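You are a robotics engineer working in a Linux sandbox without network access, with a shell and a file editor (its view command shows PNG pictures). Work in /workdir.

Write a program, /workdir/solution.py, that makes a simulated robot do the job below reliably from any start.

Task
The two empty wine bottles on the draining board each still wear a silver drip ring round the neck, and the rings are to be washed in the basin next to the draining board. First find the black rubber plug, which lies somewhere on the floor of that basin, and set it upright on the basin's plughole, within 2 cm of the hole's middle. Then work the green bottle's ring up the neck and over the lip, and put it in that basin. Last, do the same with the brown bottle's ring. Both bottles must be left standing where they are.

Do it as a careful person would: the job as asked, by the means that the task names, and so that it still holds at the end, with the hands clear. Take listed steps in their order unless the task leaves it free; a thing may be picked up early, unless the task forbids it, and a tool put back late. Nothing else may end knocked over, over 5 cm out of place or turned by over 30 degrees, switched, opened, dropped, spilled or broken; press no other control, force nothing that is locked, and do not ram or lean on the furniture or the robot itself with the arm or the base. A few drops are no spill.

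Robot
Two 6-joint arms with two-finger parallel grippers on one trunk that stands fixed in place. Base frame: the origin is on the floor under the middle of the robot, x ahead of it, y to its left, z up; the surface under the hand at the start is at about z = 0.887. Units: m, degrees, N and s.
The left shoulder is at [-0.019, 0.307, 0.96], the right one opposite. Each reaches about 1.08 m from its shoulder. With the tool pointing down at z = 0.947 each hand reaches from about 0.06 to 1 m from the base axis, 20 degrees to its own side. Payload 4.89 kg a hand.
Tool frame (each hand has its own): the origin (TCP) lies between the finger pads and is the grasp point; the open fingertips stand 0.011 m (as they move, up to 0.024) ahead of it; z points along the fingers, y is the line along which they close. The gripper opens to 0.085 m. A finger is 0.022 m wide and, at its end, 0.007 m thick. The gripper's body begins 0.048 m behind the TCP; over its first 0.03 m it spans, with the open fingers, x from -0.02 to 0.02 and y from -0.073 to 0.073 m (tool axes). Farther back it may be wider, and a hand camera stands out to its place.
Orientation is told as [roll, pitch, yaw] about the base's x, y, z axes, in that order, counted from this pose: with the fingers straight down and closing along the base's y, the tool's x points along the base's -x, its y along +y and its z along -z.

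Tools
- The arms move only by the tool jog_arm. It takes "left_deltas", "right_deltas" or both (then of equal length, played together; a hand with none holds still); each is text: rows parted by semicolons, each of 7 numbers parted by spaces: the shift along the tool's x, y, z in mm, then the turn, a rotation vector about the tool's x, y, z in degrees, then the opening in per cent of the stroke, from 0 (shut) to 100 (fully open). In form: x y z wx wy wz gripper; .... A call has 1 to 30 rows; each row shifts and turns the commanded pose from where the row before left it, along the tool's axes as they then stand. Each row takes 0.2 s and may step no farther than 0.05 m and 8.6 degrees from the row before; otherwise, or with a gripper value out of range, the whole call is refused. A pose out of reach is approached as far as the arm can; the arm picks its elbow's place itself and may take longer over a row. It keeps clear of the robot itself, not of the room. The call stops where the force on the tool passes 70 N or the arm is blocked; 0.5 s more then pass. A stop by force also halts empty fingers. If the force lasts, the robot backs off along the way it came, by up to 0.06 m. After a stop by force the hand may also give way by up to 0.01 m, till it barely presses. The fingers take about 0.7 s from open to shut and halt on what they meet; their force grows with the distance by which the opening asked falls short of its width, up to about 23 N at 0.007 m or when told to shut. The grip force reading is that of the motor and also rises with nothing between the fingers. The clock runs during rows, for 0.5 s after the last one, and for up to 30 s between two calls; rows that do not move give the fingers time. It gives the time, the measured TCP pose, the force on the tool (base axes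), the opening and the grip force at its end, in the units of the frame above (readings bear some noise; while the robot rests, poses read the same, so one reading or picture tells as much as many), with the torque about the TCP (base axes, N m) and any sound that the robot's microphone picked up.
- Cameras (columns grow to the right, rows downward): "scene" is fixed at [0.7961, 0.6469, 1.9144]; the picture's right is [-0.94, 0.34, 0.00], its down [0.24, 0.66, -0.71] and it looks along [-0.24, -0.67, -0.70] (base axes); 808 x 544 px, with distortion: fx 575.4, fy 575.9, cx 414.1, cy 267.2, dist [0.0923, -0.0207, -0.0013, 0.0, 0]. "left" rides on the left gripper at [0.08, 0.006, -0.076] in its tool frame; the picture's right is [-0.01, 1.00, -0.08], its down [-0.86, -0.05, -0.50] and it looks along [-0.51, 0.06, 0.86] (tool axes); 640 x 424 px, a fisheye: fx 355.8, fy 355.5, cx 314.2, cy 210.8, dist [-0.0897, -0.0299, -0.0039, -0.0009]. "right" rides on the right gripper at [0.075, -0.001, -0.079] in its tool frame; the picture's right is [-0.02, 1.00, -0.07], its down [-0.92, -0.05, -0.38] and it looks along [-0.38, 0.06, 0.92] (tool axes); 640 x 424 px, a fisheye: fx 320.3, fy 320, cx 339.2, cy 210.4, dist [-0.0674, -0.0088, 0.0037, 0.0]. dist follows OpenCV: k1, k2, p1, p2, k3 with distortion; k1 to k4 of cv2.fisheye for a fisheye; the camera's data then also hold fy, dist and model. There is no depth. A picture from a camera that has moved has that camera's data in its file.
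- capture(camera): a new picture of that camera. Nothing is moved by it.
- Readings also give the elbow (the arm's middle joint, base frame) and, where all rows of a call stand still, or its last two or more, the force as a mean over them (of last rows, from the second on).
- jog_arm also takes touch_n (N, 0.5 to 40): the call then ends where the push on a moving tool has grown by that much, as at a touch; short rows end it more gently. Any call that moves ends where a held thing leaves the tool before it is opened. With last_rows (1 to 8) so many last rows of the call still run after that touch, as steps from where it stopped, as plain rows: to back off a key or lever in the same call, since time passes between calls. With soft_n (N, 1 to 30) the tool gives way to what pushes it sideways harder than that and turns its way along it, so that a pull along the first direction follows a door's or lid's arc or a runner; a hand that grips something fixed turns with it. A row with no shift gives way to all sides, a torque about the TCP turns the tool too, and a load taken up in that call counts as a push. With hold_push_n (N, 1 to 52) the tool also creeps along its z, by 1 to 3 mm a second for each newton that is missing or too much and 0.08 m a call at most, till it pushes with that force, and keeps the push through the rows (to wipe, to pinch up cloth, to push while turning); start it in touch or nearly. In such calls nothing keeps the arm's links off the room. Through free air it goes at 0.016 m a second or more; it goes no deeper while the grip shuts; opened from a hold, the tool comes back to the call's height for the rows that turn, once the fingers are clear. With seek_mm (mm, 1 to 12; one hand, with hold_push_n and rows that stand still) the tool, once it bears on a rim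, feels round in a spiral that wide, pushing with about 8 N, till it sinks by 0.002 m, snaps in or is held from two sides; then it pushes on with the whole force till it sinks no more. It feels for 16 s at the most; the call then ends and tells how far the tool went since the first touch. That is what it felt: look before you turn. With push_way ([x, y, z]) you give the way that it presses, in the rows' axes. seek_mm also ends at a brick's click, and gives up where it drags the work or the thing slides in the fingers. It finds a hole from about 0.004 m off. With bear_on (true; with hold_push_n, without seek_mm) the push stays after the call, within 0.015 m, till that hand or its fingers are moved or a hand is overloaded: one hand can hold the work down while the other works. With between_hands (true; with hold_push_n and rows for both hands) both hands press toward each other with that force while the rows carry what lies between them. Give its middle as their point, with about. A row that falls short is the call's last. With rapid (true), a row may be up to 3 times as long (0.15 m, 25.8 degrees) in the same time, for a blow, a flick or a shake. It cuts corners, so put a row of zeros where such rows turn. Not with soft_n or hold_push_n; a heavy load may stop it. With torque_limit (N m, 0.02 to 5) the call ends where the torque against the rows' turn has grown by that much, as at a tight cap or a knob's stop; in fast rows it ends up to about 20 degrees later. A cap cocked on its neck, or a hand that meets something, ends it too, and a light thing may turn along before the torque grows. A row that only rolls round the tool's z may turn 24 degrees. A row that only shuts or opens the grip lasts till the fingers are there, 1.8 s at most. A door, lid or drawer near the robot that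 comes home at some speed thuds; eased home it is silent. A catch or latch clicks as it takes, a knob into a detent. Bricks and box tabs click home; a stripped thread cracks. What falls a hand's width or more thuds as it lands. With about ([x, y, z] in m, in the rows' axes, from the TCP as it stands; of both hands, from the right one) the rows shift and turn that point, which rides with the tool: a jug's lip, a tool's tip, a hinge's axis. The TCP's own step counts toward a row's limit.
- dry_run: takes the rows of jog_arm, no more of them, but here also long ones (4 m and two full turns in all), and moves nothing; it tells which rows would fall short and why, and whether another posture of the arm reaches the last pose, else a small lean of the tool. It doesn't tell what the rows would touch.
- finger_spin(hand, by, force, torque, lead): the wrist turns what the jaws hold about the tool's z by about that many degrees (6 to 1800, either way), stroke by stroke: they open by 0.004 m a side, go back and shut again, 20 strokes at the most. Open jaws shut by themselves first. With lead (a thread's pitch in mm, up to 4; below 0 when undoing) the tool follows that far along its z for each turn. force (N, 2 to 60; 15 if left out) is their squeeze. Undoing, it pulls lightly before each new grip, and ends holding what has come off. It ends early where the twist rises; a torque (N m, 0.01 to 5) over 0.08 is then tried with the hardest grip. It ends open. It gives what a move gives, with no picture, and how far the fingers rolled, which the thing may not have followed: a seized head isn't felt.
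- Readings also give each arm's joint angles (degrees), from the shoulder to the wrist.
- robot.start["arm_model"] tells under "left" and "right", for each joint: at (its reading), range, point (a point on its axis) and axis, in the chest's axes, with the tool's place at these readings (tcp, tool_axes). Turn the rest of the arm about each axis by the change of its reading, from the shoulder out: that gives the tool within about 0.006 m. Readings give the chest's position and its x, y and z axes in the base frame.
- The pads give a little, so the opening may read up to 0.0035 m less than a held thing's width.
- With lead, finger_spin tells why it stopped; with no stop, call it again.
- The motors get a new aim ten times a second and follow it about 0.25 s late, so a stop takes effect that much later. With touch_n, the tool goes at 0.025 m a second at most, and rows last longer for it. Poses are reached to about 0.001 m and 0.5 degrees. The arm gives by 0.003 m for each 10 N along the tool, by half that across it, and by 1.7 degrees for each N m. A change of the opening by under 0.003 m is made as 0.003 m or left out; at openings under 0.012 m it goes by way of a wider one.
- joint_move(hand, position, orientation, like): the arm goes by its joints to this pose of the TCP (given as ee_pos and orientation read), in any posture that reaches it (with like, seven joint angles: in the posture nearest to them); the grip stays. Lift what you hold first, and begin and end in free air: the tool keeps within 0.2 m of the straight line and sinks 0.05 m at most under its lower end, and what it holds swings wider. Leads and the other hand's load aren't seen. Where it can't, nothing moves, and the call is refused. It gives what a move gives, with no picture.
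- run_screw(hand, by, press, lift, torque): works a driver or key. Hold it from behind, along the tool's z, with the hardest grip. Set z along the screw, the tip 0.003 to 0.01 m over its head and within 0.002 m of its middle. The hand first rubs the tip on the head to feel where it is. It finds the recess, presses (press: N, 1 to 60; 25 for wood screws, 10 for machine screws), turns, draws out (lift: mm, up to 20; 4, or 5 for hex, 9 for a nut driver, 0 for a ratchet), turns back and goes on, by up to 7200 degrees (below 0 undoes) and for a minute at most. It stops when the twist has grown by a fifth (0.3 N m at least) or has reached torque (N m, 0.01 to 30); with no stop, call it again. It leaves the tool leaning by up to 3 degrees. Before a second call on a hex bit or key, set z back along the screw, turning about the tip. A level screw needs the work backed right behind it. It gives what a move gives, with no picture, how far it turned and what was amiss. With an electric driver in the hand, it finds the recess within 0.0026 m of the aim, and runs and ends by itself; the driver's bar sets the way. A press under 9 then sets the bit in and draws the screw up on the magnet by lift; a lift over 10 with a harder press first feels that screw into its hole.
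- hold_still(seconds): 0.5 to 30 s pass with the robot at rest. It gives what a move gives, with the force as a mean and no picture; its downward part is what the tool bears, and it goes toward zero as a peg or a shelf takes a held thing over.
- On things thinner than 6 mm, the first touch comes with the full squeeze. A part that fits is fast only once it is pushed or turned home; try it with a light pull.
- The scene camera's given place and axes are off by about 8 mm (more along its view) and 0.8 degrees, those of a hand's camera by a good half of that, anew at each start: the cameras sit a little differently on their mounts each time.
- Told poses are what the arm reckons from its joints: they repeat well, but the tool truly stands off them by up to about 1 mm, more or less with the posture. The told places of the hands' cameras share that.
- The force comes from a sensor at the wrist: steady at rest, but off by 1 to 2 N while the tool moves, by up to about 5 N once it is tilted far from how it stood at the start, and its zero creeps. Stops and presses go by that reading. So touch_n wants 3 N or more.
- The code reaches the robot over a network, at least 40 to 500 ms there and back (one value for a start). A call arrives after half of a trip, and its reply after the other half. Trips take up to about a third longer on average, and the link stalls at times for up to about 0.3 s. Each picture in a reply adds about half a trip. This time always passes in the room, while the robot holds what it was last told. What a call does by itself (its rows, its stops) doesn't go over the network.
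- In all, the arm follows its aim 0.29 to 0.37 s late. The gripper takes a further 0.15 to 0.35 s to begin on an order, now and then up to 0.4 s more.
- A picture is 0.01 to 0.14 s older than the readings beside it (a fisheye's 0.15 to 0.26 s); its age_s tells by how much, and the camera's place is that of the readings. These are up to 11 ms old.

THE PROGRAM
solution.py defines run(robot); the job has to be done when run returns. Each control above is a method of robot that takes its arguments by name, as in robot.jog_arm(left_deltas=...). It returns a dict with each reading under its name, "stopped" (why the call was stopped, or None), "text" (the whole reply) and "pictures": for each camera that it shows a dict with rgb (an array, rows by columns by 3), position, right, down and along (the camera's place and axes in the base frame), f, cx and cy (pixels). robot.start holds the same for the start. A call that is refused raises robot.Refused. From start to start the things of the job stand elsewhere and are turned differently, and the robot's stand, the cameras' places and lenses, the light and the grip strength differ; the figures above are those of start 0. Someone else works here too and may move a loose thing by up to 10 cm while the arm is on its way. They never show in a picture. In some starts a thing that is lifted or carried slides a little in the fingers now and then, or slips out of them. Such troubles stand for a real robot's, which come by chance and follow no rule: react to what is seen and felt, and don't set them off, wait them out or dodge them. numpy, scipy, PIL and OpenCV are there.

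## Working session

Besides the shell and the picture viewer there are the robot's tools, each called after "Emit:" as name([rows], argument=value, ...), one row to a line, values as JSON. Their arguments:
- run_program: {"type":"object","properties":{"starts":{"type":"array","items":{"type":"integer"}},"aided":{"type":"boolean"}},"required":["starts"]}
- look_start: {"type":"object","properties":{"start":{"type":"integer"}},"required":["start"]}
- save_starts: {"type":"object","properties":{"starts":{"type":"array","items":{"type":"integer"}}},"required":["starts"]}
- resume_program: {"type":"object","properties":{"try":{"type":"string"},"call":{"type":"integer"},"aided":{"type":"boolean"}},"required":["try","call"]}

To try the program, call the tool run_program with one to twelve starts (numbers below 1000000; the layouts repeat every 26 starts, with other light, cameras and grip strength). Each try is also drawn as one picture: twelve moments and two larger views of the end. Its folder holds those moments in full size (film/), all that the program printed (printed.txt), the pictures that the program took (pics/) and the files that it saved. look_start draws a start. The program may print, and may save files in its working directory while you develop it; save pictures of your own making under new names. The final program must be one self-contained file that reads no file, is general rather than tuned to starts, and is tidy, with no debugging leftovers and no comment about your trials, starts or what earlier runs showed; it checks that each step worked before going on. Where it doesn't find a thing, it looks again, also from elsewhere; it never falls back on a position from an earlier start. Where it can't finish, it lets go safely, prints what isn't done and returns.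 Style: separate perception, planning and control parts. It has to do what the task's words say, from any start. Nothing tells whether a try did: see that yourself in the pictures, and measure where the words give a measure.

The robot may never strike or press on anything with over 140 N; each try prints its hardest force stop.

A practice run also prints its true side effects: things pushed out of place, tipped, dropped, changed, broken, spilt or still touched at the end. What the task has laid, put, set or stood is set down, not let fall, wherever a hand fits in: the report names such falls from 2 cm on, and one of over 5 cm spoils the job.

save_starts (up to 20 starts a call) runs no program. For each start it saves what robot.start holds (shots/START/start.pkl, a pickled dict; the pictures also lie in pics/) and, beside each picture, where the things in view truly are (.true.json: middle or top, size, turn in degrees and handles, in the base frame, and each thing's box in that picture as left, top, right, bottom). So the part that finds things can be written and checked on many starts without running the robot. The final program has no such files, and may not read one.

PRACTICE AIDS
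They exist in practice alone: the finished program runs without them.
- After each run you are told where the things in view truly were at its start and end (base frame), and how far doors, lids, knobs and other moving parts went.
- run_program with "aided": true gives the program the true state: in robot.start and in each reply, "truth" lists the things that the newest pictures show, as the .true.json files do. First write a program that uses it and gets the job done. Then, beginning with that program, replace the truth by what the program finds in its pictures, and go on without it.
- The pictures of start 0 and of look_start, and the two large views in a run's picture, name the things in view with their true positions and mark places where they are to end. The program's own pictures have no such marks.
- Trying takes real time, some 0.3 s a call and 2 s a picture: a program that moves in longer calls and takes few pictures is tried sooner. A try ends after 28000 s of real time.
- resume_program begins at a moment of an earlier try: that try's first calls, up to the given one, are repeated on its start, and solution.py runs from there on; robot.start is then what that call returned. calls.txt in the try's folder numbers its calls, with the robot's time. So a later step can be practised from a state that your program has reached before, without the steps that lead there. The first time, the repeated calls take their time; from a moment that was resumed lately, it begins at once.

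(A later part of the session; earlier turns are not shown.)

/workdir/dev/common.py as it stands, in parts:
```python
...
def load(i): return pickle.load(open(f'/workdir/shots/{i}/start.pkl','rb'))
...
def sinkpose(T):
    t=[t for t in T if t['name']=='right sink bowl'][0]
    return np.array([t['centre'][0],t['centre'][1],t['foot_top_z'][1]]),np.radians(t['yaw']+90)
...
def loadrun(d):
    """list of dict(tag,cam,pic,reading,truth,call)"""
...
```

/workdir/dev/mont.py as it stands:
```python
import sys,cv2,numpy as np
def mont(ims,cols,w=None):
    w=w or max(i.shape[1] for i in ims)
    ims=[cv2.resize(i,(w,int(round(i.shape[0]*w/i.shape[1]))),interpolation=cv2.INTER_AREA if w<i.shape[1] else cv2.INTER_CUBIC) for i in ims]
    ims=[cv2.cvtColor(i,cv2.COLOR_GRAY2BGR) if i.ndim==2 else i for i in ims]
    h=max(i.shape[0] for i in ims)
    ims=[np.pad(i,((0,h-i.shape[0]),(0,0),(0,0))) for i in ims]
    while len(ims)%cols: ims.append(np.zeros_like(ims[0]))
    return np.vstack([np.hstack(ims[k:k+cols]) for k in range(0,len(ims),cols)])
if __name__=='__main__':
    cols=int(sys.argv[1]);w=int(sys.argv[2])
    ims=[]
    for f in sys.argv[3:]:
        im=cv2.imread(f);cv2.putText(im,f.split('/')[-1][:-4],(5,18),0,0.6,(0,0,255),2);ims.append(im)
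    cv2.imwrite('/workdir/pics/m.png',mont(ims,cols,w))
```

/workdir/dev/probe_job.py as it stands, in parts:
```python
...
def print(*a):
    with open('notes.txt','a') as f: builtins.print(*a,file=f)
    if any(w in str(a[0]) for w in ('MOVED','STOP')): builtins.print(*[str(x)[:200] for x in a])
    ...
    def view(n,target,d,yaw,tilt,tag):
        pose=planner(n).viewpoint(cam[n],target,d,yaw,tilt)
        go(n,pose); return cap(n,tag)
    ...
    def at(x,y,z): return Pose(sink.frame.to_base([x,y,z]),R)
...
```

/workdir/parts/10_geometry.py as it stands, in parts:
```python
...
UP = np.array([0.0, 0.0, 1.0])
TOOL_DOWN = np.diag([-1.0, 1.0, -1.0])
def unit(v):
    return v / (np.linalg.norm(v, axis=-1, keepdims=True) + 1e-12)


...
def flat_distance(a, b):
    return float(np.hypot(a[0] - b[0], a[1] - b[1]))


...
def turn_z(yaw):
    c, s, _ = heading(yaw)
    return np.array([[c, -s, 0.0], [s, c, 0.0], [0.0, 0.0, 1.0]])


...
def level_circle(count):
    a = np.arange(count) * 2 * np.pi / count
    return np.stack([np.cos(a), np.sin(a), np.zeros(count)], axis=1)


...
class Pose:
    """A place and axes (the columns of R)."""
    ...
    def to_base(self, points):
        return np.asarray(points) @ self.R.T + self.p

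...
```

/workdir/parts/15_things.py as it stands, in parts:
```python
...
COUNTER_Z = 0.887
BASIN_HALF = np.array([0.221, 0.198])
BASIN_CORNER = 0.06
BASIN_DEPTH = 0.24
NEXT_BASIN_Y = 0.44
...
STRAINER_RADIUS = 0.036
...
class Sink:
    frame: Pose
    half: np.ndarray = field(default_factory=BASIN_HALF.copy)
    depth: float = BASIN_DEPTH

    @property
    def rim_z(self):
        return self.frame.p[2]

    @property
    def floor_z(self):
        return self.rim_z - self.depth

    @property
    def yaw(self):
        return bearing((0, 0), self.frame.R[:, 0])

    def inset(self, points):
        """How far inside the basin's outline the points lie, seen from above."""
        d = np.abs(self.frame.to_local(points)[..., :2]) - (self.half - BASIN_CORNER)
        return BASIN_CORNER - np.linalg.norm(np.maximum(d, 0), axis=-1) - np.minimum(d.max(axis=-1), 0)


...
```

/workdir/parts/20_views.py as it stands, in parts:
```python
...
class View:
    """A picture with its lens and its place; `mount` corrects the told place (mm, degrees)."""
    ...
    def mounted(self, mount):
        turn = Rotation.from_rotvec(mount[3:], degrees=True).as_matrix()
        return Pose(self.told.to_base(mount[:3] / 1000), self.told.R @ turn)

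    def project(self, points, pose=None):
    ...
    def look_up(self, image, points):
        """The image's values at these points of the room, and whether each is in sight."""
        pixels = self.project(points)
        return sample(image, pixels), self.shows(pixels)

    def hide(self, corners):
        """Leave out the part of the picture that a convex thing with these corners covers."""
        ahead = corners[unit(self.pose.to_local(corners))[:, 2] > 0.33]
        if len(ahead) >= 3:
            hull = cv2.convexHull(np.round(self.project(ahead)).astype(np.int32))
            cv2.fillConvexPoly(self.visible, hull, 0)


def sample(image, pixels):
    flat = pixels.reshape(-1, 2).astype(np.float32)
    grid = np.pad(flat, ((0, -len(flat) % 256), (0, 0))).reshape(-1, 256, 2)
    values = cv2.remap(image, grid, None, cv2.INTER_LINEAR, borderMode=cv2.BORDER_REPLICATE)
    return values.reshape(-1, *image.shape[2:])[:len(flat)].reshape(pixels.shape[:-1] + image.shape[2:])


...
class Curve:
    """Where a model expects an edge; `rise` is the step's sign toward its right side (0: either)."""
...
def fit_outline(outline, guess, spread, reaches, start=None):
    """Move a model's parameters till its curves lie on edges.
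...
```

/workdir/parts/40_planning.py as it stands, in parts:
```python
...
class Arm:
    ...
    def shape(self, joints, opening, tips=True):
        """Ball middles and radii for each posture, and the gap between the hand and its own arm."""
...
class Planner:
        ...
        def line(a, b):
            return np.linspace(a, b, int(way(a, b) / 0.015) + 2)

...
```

```bash
cd /workdir && cat > parts/30_sink.py <<'EOF'
def level_grid(middle, half, cell):
    """Points of a level square round `middle`; rows run along x, columns along y."""
    steps = np.arange(-half, half + cell / 2, cell)
    return middle + np.stack(np.meshgrid(steps, steps, [0.0], indexing="ij"), axis=-1)[:, :, 0]


def edge_field(view, grid, faint):
    """The way in which it gets brighter at each grid point; short where the step is faint."""
    shade, seen = view.look_up(view.shade, grid)
    slope = np.stack(np.gradient(cv2.GaussianBlur(shade, (0, 0), 1.0)), axis=-1)
    seen = ndimage.binary_erosion(seen, iterations=2)
    return slope * (seen / (np.linalg.norm(slope, axis=-1) + faint))[..., None]


def outline_map(edges, offsets, normals):
    """How well an outline (offsets in cells) round each grid point is darker inside: -1 to 1."""
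    cells = np.round(offsets[:, :2]).astype(int)
    half = np.abs(cells).max()
    kernel = np.zeros((2 * half + 1, 2 * half + 1, 2))
    np.add.at(kernel, tuple((cells + half).T), normals[:, :2] / len(cells))
    return sum(cv2.filter2D(edges[..., k], -1, kernel[..., k], borderType=cv2.BORDER_CONSTANT) for k in (0, 1))


def peak(score, grid):
    best = np.unravel_index(np.argmax(score), score.shape)
    return float(score[best]), grid[best].copy()


# ---- the hand's own fingers, which tell how its camera really sits

def fingertip_z(width):
    return np.sqrt(0.0559 ** 2 - (width / 2 - 0.0064) ** 2) - 0.0304


def finger_edges(width):
    """Straight edges of the fingertips in the tool frame, each with the sign of its step."""
    tip = fingertip_z(width)
    for side in (-1, 1):
        pad, inner, outer = side * (width / 2 + np.array([0.00015, 0.0017, 0.0069]))
        yield np.linspace((0.01125, inner, tip - 0.005), (0.01125, inner, tip - 0.035), 20), -side
        yield np.linspace((0.01125, outer, tip - 0.015), (0.01125, outer, tip - 0.031), 12), side
        yield np.linspace((0.01125, inner, tip - 0.0374), (0.01125, outer, tip - 0.0374), 8)[1:-1], -side
        yield np.linspace((0.01125, inner, tip - 0.003), (0.01125, outer, tip - 0.003), 8)[1:-1], 0
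        yield np.linspace((0.007, pad, tip), (-0.007, pad, tip), 12), side
        yield np.linspace((-0.0106, pad, tip - 0.005), (-0.0106, pad, tip - 0.034), 14), side


def fit_mount(view, tool, width):
    """The correction of a hand camera's told place that puts the fingers where it shows them."""
    spread = np.array([3.0, 3.0, 8.0, 0.3, 0.3, 0.3])
    edges = [(tool.to_base(points), rise) for points, rise in finger_edges(width)]

    def outline(mount):
        pose = view.mounted(mount)
        return [Curve(view, view.grey, view.project(points, pose), rise) for points, rise in edges]

    def contrast(curve):
        right, left = (sample(view.shade, curve.pixels + d * curve.normals() + shifts[:, None]) for d in (3, -3))
        return np.clip(curve.rise * (right - left), -0.4, 0.4).sum(axis=1)

    def misfit(mount):
        return np.append((np.concatenate([c.pixels for c in outline(mount)]) - matched) / 10, mount / spread)

    shifts = np.array(list(product(range(-44, 45, 2), repeat=2)), float)
    told = outline(np.zeros(6))
    matched = np.concatenate([np.concatenate([c.pixels for c in finger]) + shifts[sum(map(contrast, finger)).argmax()]
                              for finger in (told[:6], told[6:])])
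    fits = [fit_outline(outline, np.zeros(6), spread, (7, 4, 2.5, 2), start)
            for start in (least_squares(misfit, np.zeros(6)).x, np.zeros(6))]
    mount, shares = max(fits, key=lambda fit: fit[1].mean())
    return mount, float(shares.mean())


def hide_fingers(view, tool, width):
    tip, half = fingertip_z(width), width / 2
    for side in (-1, 1):
        for ys, zs, x in (((half - 0.001, half + 0.012), (tip - 0.04, tip + 0.001), 0.0125),
                          ((half - 0.003, half + 0.03), (tip - 0.055, tip - 0.03), 0.02),
                          ((0.008, 0.075), (-0.06, tip - 0.045), 0.02)):
            view.hide(tool.to_base(list(product((-x, x), side * np.array(ys), zs))))


# ---- the basin, its plughole and the plug

def basin_rim(half):
    """Points of the rim in the sink's frame, anticlockwise from above, and their outward normals."""
    ways = level_circle(24)
    corners = np.sign(ways + 1e-6 * np.roll(ways, 1, axis=0)), np.sign(ways + 1e-6 * np.roll(ways, -1, axis=0))
    points, normals = [], []
    for way, first, last in zip(ways, *corners):
        middles = np.linspace(first, last, 1 if np.array_equal(first, last) else 24)
        points += list(middles * np.append(half - BASIN_CORNER, 0) + BASIN_CORNER * way)
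        normals += [way] * len(middles)
    return np.array(points), np.array(normals)


def find_sink(views):
    """The twin basins anywhere before the robot, roughly; or None."""
    cell = 0.008
    grid = level_grid(np.array([0.7, 0.1, COUNTER_Z]), 1.0, cell)
    edges = sum(cv2.GaussianBlur(edge_field(view, grid, 0.08), (0, 0), 0.8) for view in views) / len(views)
    points, normals = basin_rim(BASIN_HALF)
    points, normals = np.vstack([points, points + (0, NEXT_BASIN_Y, 0)]), np.vstack([normals, normals])
    score, middle, yaw = max(((*peak(outline_map(edges, points @ turn_z(-yaw) / cell, normals @ turn_z(-yaw)), grid),
                               yaw) for yaw in np.arange(-30, 31, 1.5)), key=lambda found: found[0])
    DBG['sink'] = score
    return Sink(Pose(middle, turn_z(yaw))) if score > 0.12 else None


def fit_sink(views, sink):
    """The basin's place from its rim and its strainer in hand views; or None."""
    def model(q):
        return Sink(Pose(q[:3], turn_z(q[3])), q[4:6], q[6])

    def outline(q):
        fitted = model(q)
        rim = fitted.frame.to_base(basin_rim(fitted.half)[0])
        strainer = fitted.hole + q[7] * level_circle(40)
        return ([Curve(view, view.grey, view.project(rim), 1) for view in views]
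                + [Curve(view, view.grey, view.project(strainer), 1) for view in views])

    guess = [*sink.frame.p[:2], COUNTER_Z, sink.yaw, *BASIN_HALF, BASIN_DEPTH, STRAINER_RADIUS]
    spread = [0.03, 0.03, 0.008, 3, 0.001, 0.001, 0.001, 0.0003]
    rough, _ = fit_outline(lambda q: outline(q)[:len(views)], guess, spread, (16, 9, 5))
    q, shares = fit_outline(outline, guess, spread, (4, 3, 2), rough)
    DBG['fit_sink'] = q, shares
    return model(q) if shares[:len(views)].max() > 0.45 else None


EOF
python - <<'EOF'
s=open('/workdir/parts/15_things.py').read()
s=s.replace('''    @property
    def yaw(self):''','''    @property
    def hole(self):
        return self.frame.p - UP * self.depth

    @property
    def yaw(self):''')
open('/workdir/parts/15_things.py','w').write(s)
EOF
cat > dev/P.py <<'EOF'
import glob,pickle,sys,os,time
DBG={}
for f in sorted(glob.glob('/workdir/parts/[1-4]*.py')): exec(compile(open(f).read(),f,'exec'))
from common import loadrun,load,truth,sinkpose
from mont import mont
np.set_printoptions(precision=1,suppress=True,linewidth=220)
RUNS=['005_start0','004_start1','005_start2','005_start3','005_start4','005_start5','005_start6','005_start8','005_start10','005_start11','005_start12','004_start13','005_start14','005_start15']
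def tpose(r,h): return Pose(np.array(r[h+'_ee_pos']),Rotation.from_euler('xyz',r[h+'_orientation'],degrees=True).as_matrix()@TOOL_DOWN)
def tsink(T):
    o,a=sinkpose(T);return Sink(Pose(o,turn_z(np.degrees(a))))
def get(T,n): return [t for t in T if t['name']==n]
def prep(d,fresh=False):
    S=loadrun(d);f=f'/tmp/mount_{d}.pkl'
    if fresh or not os.path.exists(f):
        pickle.dump({s['cam']:fit_mount(View(s['pic']),tpose(s['reading'],s['cam']),s['reading'][s['cam']+'_width']) for s in S[1:3]},open(f,'wb'))
    M=pickle.load(open(f,'rb'))
    for s in S:
        c=s['cam'];s['view']=View(s['pic'],M[c][0] if c in M else None)
        if c in M: s['tool']=tpose(s['reading'],c);s['width']=s['reading'][c+'_width'];hide_fingers(s['view'],s['tool'],s['width'])
    return S,M
def tags(S,*t,cam=None): return [s['view'] for s in S if s['tag'] in t and (cam is None or s['cam'] in cam)]
def draw(v,pts=(),k=1,dim=True):
    im=v.rgb[:,:,::-1].copy()
    if dim: im[v.visible==0]=im[v.visible==0]*0.6+(60,0,0)
    im=cv2.resize(im.astype(np.uint8),None,fx=k,fy=k)
    for P,col in zip(pts,[(0,0,255),(0,255,0),(255,128,0),(0,255,255)]*9):
        for p in (v.project(P) if P.shape[-1]==3 else P).reshape(-1,2): cv2.circle(im,tuple(int(x) for x in np.round(p*k+(k-1)/2)),1,col,-1)
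    return im
def save(ims,cols,w=None): cv2.imwrite('/workdir/pics/m.png',mont(ims,cols,w))
EOF
cat > dev/t_sink.py <<'EOF'
from P import *
ims=[]
for d in RUNS:
    S,M=prep(d,True);ts=tsink(S[0]['truth']);t=time.time()
    s0=find_sink(tags(S,'start'));e=lambda s:(1000*(s.frame.p-ts.frame.p),round(s.yaw-ts.yaw,1))
    s1=fit_sink(tags(S,'start',cam=('left','right')),s0)
    V=tags(S,'start','basin','floor',cam=('left',))
    s2=fit_sink(V,s1 or s0);q,sh=DBG['fit_sink']
    print(d[9:],[round(m[1],2) for m in M.values()],round(DBG['sink'],2),*e(s0),*(e(s1) if s1 else [None]),*e(s2),1000*q[4:],(100*sh).round(),round(time.time()-t,1))
    if len(ims)<6: ims+=[draw(v,[s2.frame.to_base(basin_rim(s2.half)[0]),s2.hole+q[7]*level_circle(20)]) for v in V]
save(ims,3,640)
EOF
cd dev && python t_sink.py
```

```text
0 [0.7, 0.93] 0.41 [-7. -3.  0.] 1.0 [-4.5  3.5 -0.8] 0.3 [-1.2  1.9 -2.6] 0.3 [220.9 199.3 239.   37.1] [83. 66.  0.  0. 20. 62.] 0.7
1 [0.97, 0.87] 0.32 [-5. -7. 10.] 0.0 [ 3.9  2.3 -7.2] -0.1 [-1.3  2.  -1.9] -0.1 [219.8 198.2 239.5  36.8] [71. 59.  0.  0. 35. 57.] 0.6
2 [0.9, 0.97] 0.4 [-11.  -4.  -9.] -1.0 [-0.3  2.2  2.5] -0.4 [0.5 1.1 0.7] -0.4 [219.8 197.3 239.5  37.1] [75. 55.  0.  8. 30. 90.] 0.6
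3 [0.89, 0.92] 0.3 [ 4. -3. -5.] 0.5 [-3.  -1.   2.8] 0.3 [-2.2 -2.   2.2] -0.1 [220.5 197.2 240.1  36.9] [48. 60.  1. 10. 35. 55.] 0.6
4 [0.95, 0.9] 0.36 [-3. -8.  8.] 0.5 [ 1.2  1.7 -0.4] 0.0 [0.4 0.4 0.2] -0.1 [220.1 197.2 239.8  37. ] [77. 53.  0.  0. 48. 98.] 0.7
5 [0.96, 0.86] 0.31 [-10. -11.  -5.] -0.5 [-1.4  1.8 -3.7] 0.3 [-0.6  1.  -2.4] 0.4 [220.6 199.  239.6  37.3] [52. 84.  3. 10. 48. 98.] 0.8
6 [0.92, 0.94] 0.39 [ 1.  1. -8.] 0.5 [-5.5 -1.6 -1.9] 0.1 [-1.9 -1.7 -1.4] -0.4 [220.4 198.2 240.3  37.3] [ 47.  72.   3.  30.  50. 100.] 0.8
8 [0.91, 0.92] 0.39 [ -8. -12.   5.] 0.0 [-0.4 -0.7 -3.5] 0.2 [-2.2 -0.5  0.3] 0.3 [220.4 197.6 240.5  36.9] [81. 56.  2.  0. 38. 52.] 0.8
10 [0.97, 0.86] 0.33 [ -3. -16.  -3.] 0.0 [-5.5  2.4  1.1] 0.6 [ 0.5 -0.9 -2.7] 0.4 [220.8 198.8 239.7  36.5] [47. 83.  6.  0.  2. 38.] 0.6
11 [0.98, 0.82] 0.45 [ -2. -13.   5.] -0.5 [ 1.2 -0.  -2.6] -0.1 [ 3.7 -0.3 -3.1] -0.2 [221.4 199.3 240.   36.6] [71. 71.  0.  2. 50. 15.] 0.6
12 [0.97, 0.92] 0.35 [ -5. -10.   3.] 0.5 [-3.6 -0.4 -1.6] -0.0 [-1.3 -0.6 -4.4] -0.0 [219.9 198.5 239.1  37.2] [ 73.  61.   0.   0.  30. 100.] 0.6
13 [0.94, 0.96] 0.39 [-2. -7.  0.] 0.5 [ 1.5  1.5 -4.7] -0.4 [-0.5  1.7 -1.8] -0.2 [220.2 198.1 238.9  37.3] [50. 84.  6.  0. 45. 92.] 0.6
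14 [0.95, 0.87] 0.29 [-3. -5.  8.] 1.5 [-4.6  0.6  1.2] -0.3 [-1.7  0.2 -0.2] -0.3 [221.3 197.8 238.8  37.1] [67. 59.  0.  5. 40. 65.] 0.6
15 [0.95, 0.96] 0.36 [-10. -17.   6.] -0.5 [-5.   0.2  1.6] 0.1 [-1.5 -0.3 -1.2] -0.1 [220.4 198.  239.7  37. ] [64. 64.  0. 30. 62. 92.] 0.6
```

View /workdir/pics/m.png

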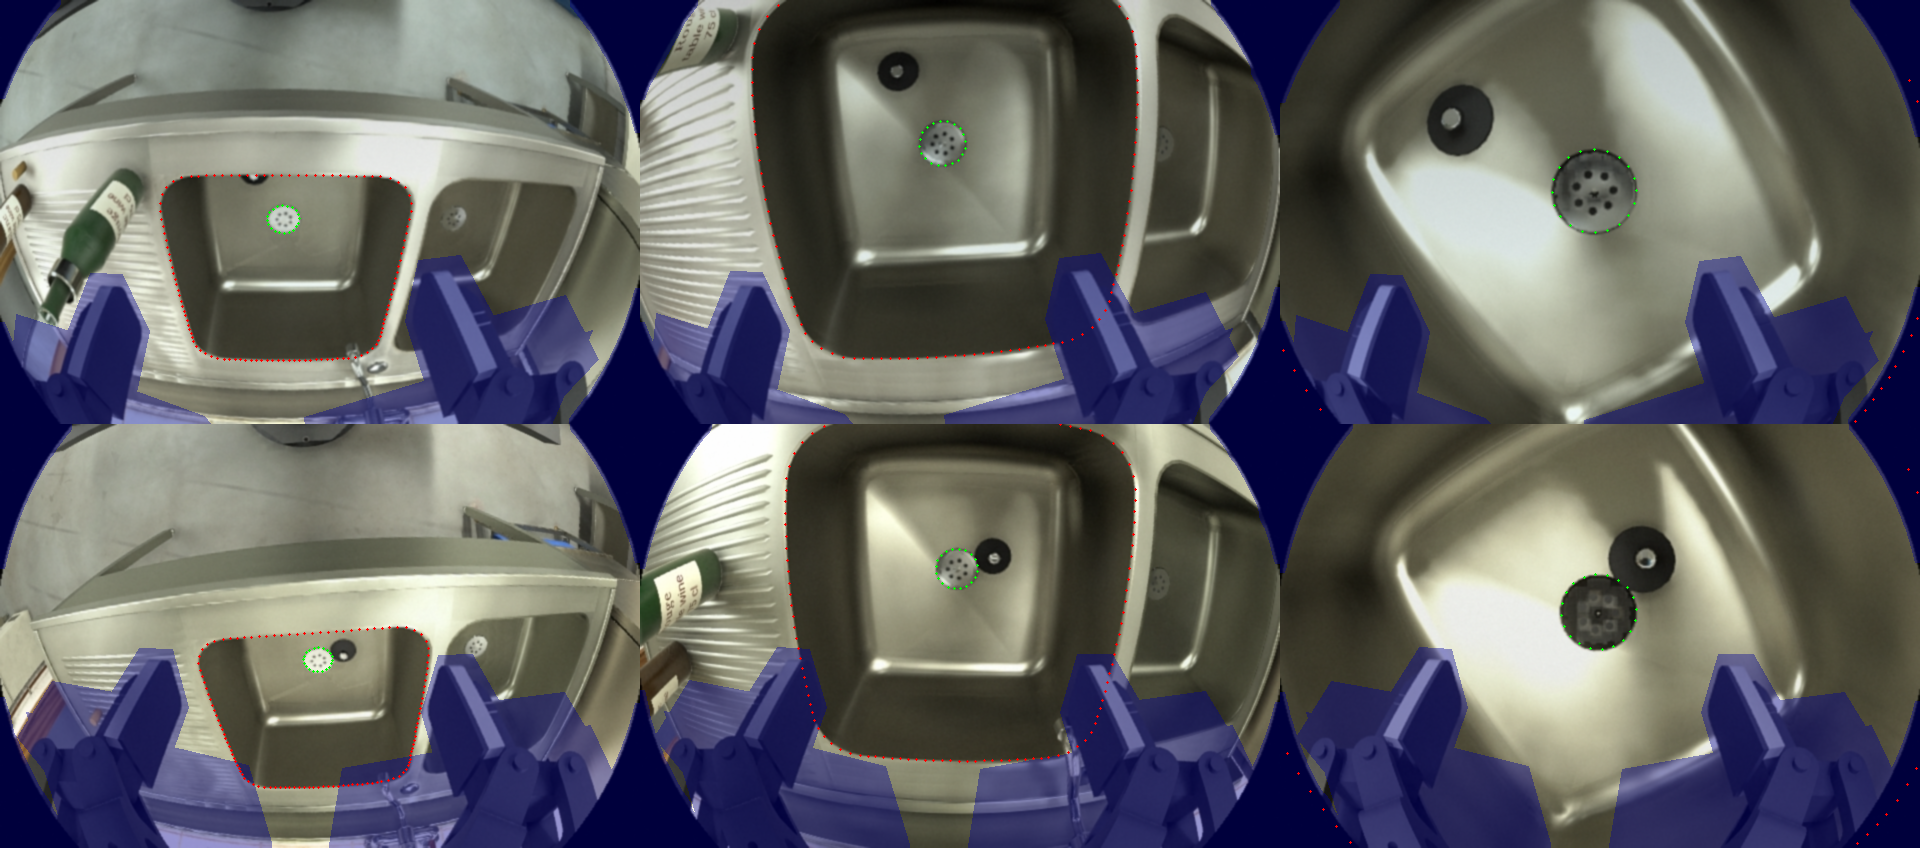

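```bash
cd /workdir/dev && cat > t_look.py <<'EOF'
from P import *
ims=[];pl=[];hv=[];pg=[]
for d in RUNS[:12]:
    S,M=prep(d);ts=tsink(S[0]['truth'])
    g=ts.frame.to_base(level_grid(np.array([0,0,-0.239]),0.05,0.0005))
    f=lambda v,g:v.look_up(v.rgb,g)[0][:,:,::-1].astype(np.uint8).copy()
    p=np.array(get(S[0]['truth'],'sink plug')[0]['centre']) if get(S[0]['truth'],'sink plug') else np.array(get([s for s in S if s['tag']=='floor'][0]['truth'],'sink plug')[0]['centre']);p[2]=ts.floor_z+0.002
    ims.append(f(tags(S,'floor')[0],g));pl.append(f(tags(S,'floor')[0],level_grid(p,0.05,0.0005)));hv.append(f(tags(S,'hover')[0],level_grid(p,0.05,0.0005)));pg.append(f(tags(S,'plugged')[0],g))
A=ims+pl+hv+pg
for i in A: cv2.drawMarker(i,(100,100),(0,0,255),0,8)
save(A,12,160)
EOF
python t_look.py; cp ../pics/m.png ../pics/m1.png
cat > t_look2.py <<'EOF'
from P import *
ims=[]
for d in RUNS[:8]:
    S,M=prep(d);ts=tsink(S[0]['truth'])
    B=sorted(get(S[0]['truth'],'empty wine bottle'),key=lambda t:-t['centre'][1])
    for k,b in enumerate(B):
        v=tags(S,'side%d'%k)[k];foot=np.array([*b['centre'][:2],b['foot_top_z'][0]]);H=b['size'][2]
        a=unit(np.cross(UP,v.pose.p-foot))
        g=foot+np.linspace(-0.05,0.05,201)[None,:,None]*a+(np.linspace(1.1,0.4,421)*H)[:,None,None]*UP
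        im=v.look_up(v.rgb,g)[0][:,:,::-1].astype(np.uint8).copy()
        for z in np.arange(0.5,1.01,0.1): cv2.line(im,(0,int((1.1-z)*600)),(14,int((1.1-z)*600)),(0,0,255))
        ims.append(im)
    r=get(S[0]['truth'],'napkin ring')
    print(d,b['size'],r[0]['size'],[round((x['foot_top_z'][0]-foot[2])/H,3) for x in r],[x['tilt'] for x in r],[round(1000*min(flat_distance(x['centre'],b['centre']) for b in B),1) for x in r])
save(ims,8,201)
EOF
python t_look2.py
```

```text
005_start0 [0.07, 0.07, 0.289] [0.046, 0.04, 0.03] [np.float64(0.74), np.float64(0.74)] [0, 0] [0.0, 0.0]Traceback (most recent call last):
  File "/workdir/dev/t_look2.py", line 7, in <module>
    v=tags(S,'side%d'%k)[k];foot=np.array([*b['centre'][:2],b['foot_top_z'][0]]);H=b['size'][2]
      ~~~~~~~~~~~~~~~~~~^^^
IndexError: list index out of range
```

View /workdir/pics/m1.png

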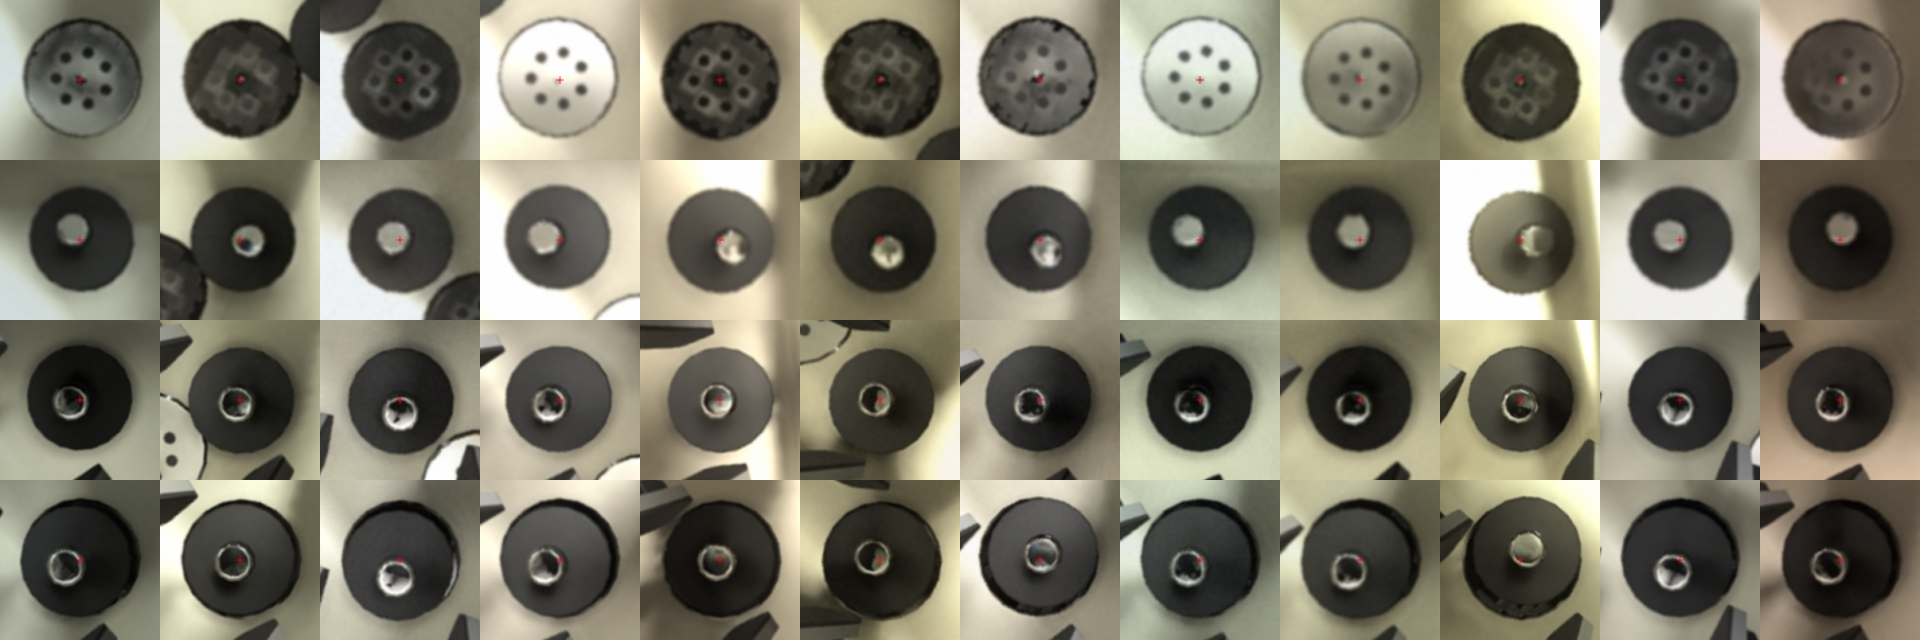

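View /workdir/pics/m.png

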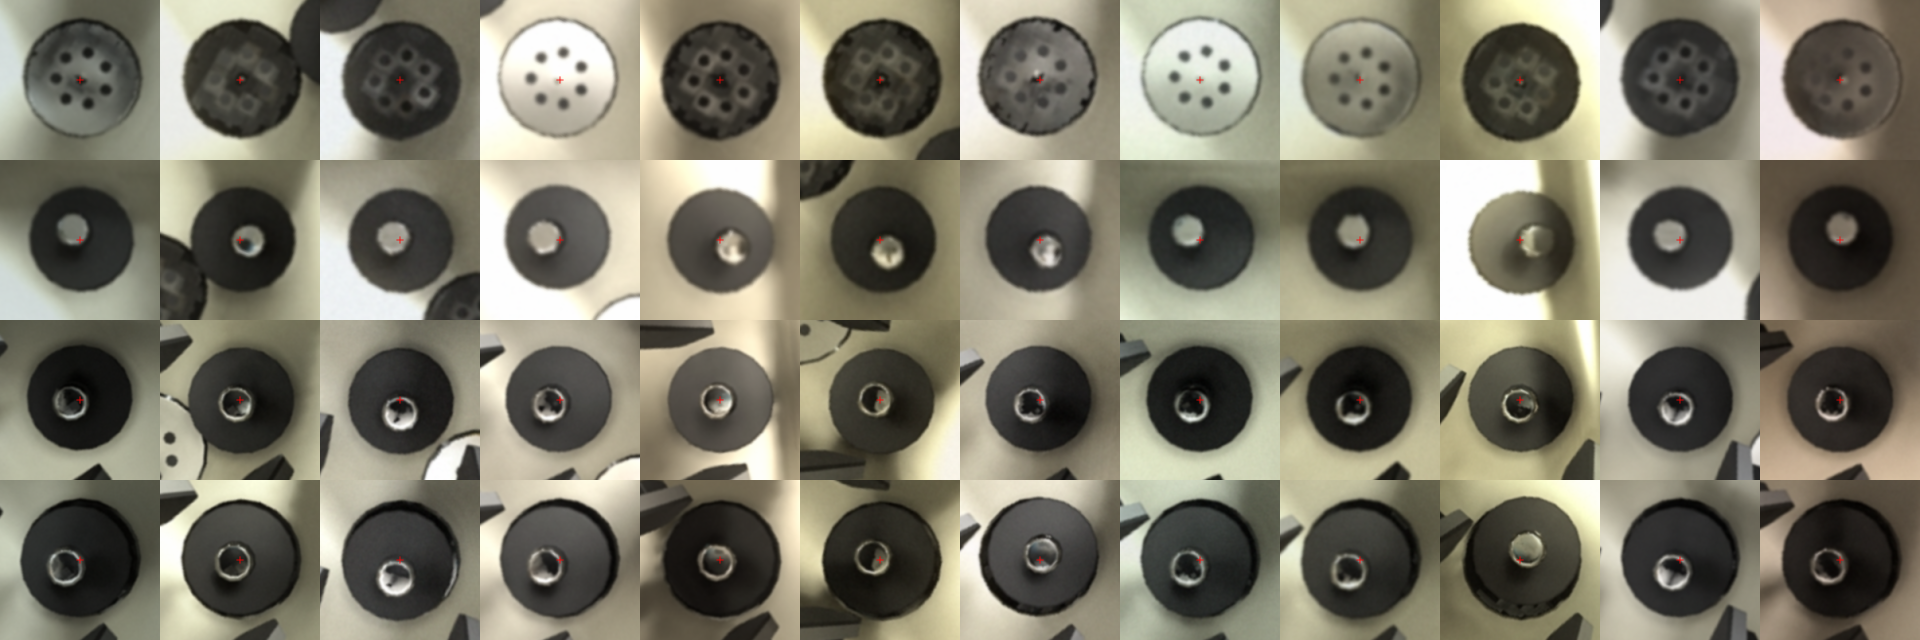

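```bash
cd /workdir/dev && sed -i "s/v=tags(S,'side%d'%k)\[k\]/v=tags(S,'side%d'%k)[-k]/" t_look2.py && python t_look2.py | sed 's/np.float64//g'
```

```text
005_start0 [0.07, 0.07, 0.289] [0.046, 0.04, 0.03] [(0.74), (0.74)] [0, 0] [0.0, 0.0]
004_start1 [0.074, 0.074, 0.304] [0.05, 0.043, 0.031] [(0.737), (0.737)] [0, 0] [0.0, 0.0]
005_start2 [0.078, 0.078, 0.272] [0.048, 0.042, 0.031] [(0.754), (0.754)] [0, 0] [0.0, 0.0]
005_start3 [0.07, 0.07, 0.284] [0.049, 0.042, 0.028] [(0.732), (0.732)] [0, 0] [0.0, 0.0]
005_start4 [0.078, 0.078, 0.314] [0.045, 0.039, 0.032] [(0.761), (0.761)] [0, 0] [0.0, 0.0]
005_start5 [0.071, 0.071, 0.29] [0.046, 0.04, 0.032] [(0.748), (0.748)] [0, 0] [0.0, 0.0]
005_start6 [0.08, 0.08, 0.27] [0.05, 0.044, 0.03] [(0.748), (0.748)] [0, 0] [0.0, 0.0]
005_start8 [0.077, 0.077, 0.268] [0.048, 0.042, 0.031] [(0.754), (0.754)] [0, 0] [0.0, 0.0]
```

View /workdir/pics/m.png

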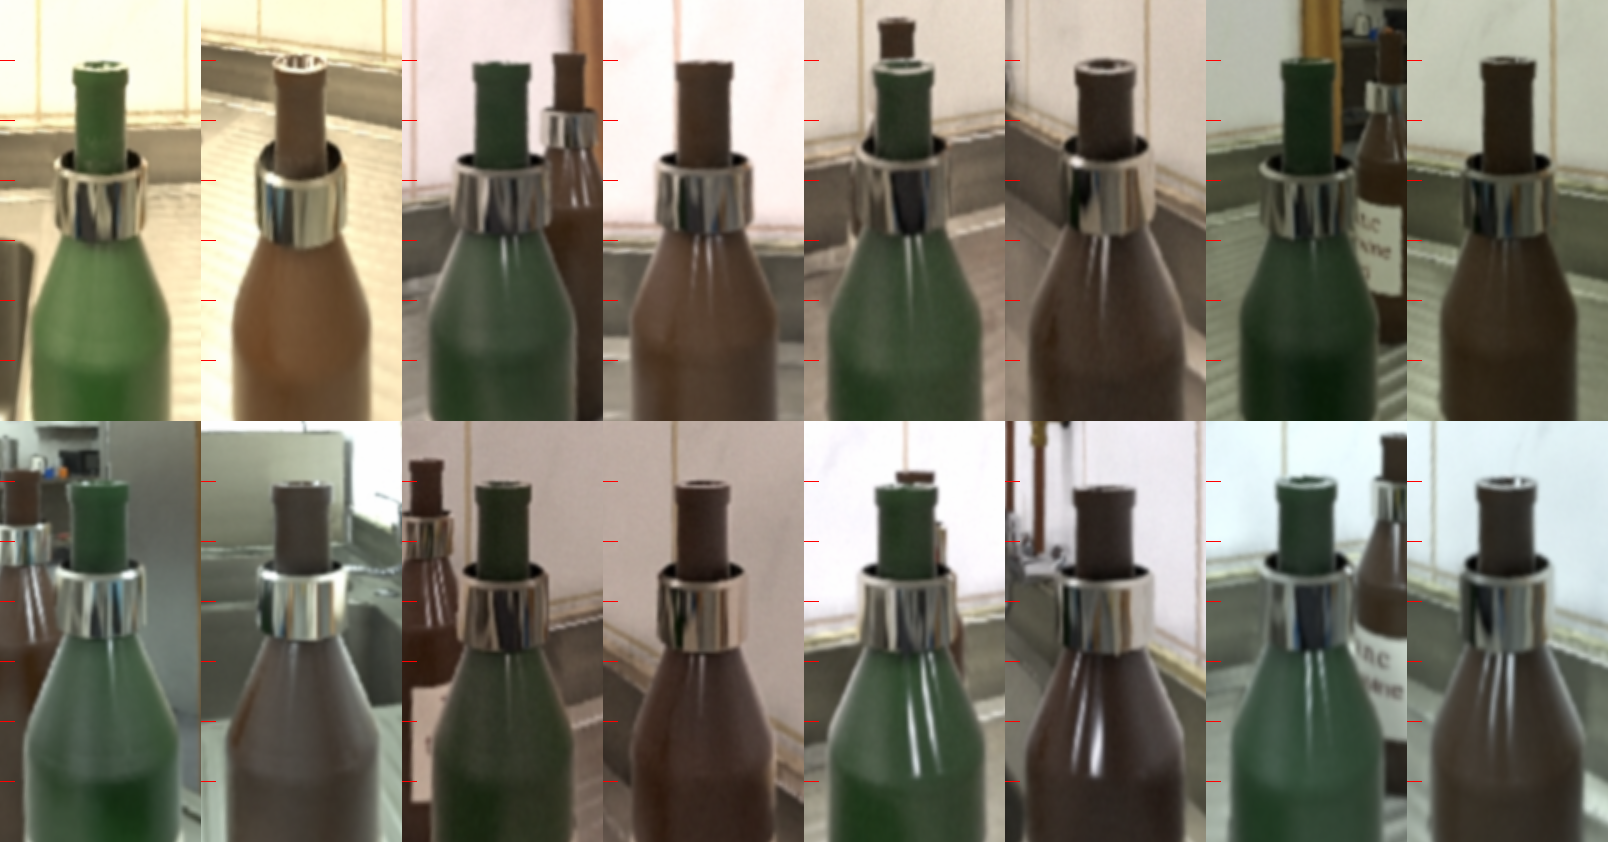

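```bash
cd /workdir/dev && cat > t_col.py <<'EOF'
from P import *
ims=[]
def greenness(v):
    l=np.log(cv2.GaussianBlur(v.rgb,(0,0),1.0)+12);a=l[...,1]-l[...,0]
    ok=(v.visible>0)&(v.rgb.max(2)<245)&(v.grey>40)
    return a-np.median(a[ok]),v.shade-np.median(v.shade[ok])
for d in RUNS:
    S,M=prep(d);out=[]
    B=sorted(get(S[0]['truth'],'empty wine bottle'),key=lambda t:-t['centre'][1])
    for k,b in enumerate(B):
        foot=np.array([*b['centre'][:2],b['foot_top_z'][0]]);H=b['size'][2];o=[]
        for v in tags(S,'start','board','side%d'%k):
            a,l=greenness(v);P=foot+np.array([.55,.6,.65,.9,.93])[:,None]*H*UP
            x,seen=v.look_up(a,P);o.append(int(100*np.median(x[seen])) if seen.any() else 0)
        out.append(o)
    print(d[9:],out)
    if d[9:] in('0','4','8','13'):
        V=tags(S,'start','board');ims+=[draw(v) for v in V]
        for v in V:
            a,l=greenness(v);ims.append(np.clip(np.dstack([0*a,a*900,-a*900])*v.visible[...,None],0,255).astype(np.uint8))
save(ims,5,380)
EOF
python t_col.py
```

```text
0 [[14, 24, 12, 13, 18, 29, 14], [-18, 0, -17, -14, -8, -6, -19]]
1 [[24, 0, 0, 28, 21, 22], [-20, 0, 0, -18, -17, -18]]
2 [[0, 0, 16, 22, 21, 20, 11], [-3, 0, 0, -12, -10, -10, -6]]
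3 [[21, 19, 17, 19, 16, 23, 18], [-16, 6, 0, -17, -21, -17, -16]]
4 [[15, 16, 0, 32, 28, 16, 19], [-14, -16, 0, -21, -23, -19, -13]]
5 [[12, 0, 0, 21, 18, 20, 18], [-10, 0, 0, 5, -10, -17, -13]]
6 [[21, 0, 20, 22, 15, 25, 10], [-18, 0, 0, -8, -16, -15, -12]]
8 [[14, 0, 19, 19, 18, 16, 9], [-11, 0, 0, -12, -12, -13, -10]]
10 [[8, 0, 0, 26, 23, 21, 19], [-12, 0, 0, -17, -17, -17, -11]]
11 [[24, 23, 38, 41, 35, 26, 20], [-15, 0, -17, -16, -16, -15, -8]]
12 [[14, 0, 0, 27, 27, 21, 23], [-12, 0, 0, -14, 0, -19, -15]]
13 [[18, 0, 25, 28, 25, 19], [-17, 0, 0, -15, -16, -18]]
14 [[34, 18, 0, 26, 21, 22, 23], [-15, 0, 0, -14, -14, -14, -9]]
15 [[24, 0, 0, 31, 25, 28, 22], [-15, 0, 0, -13, -14, -15, -11]]
```

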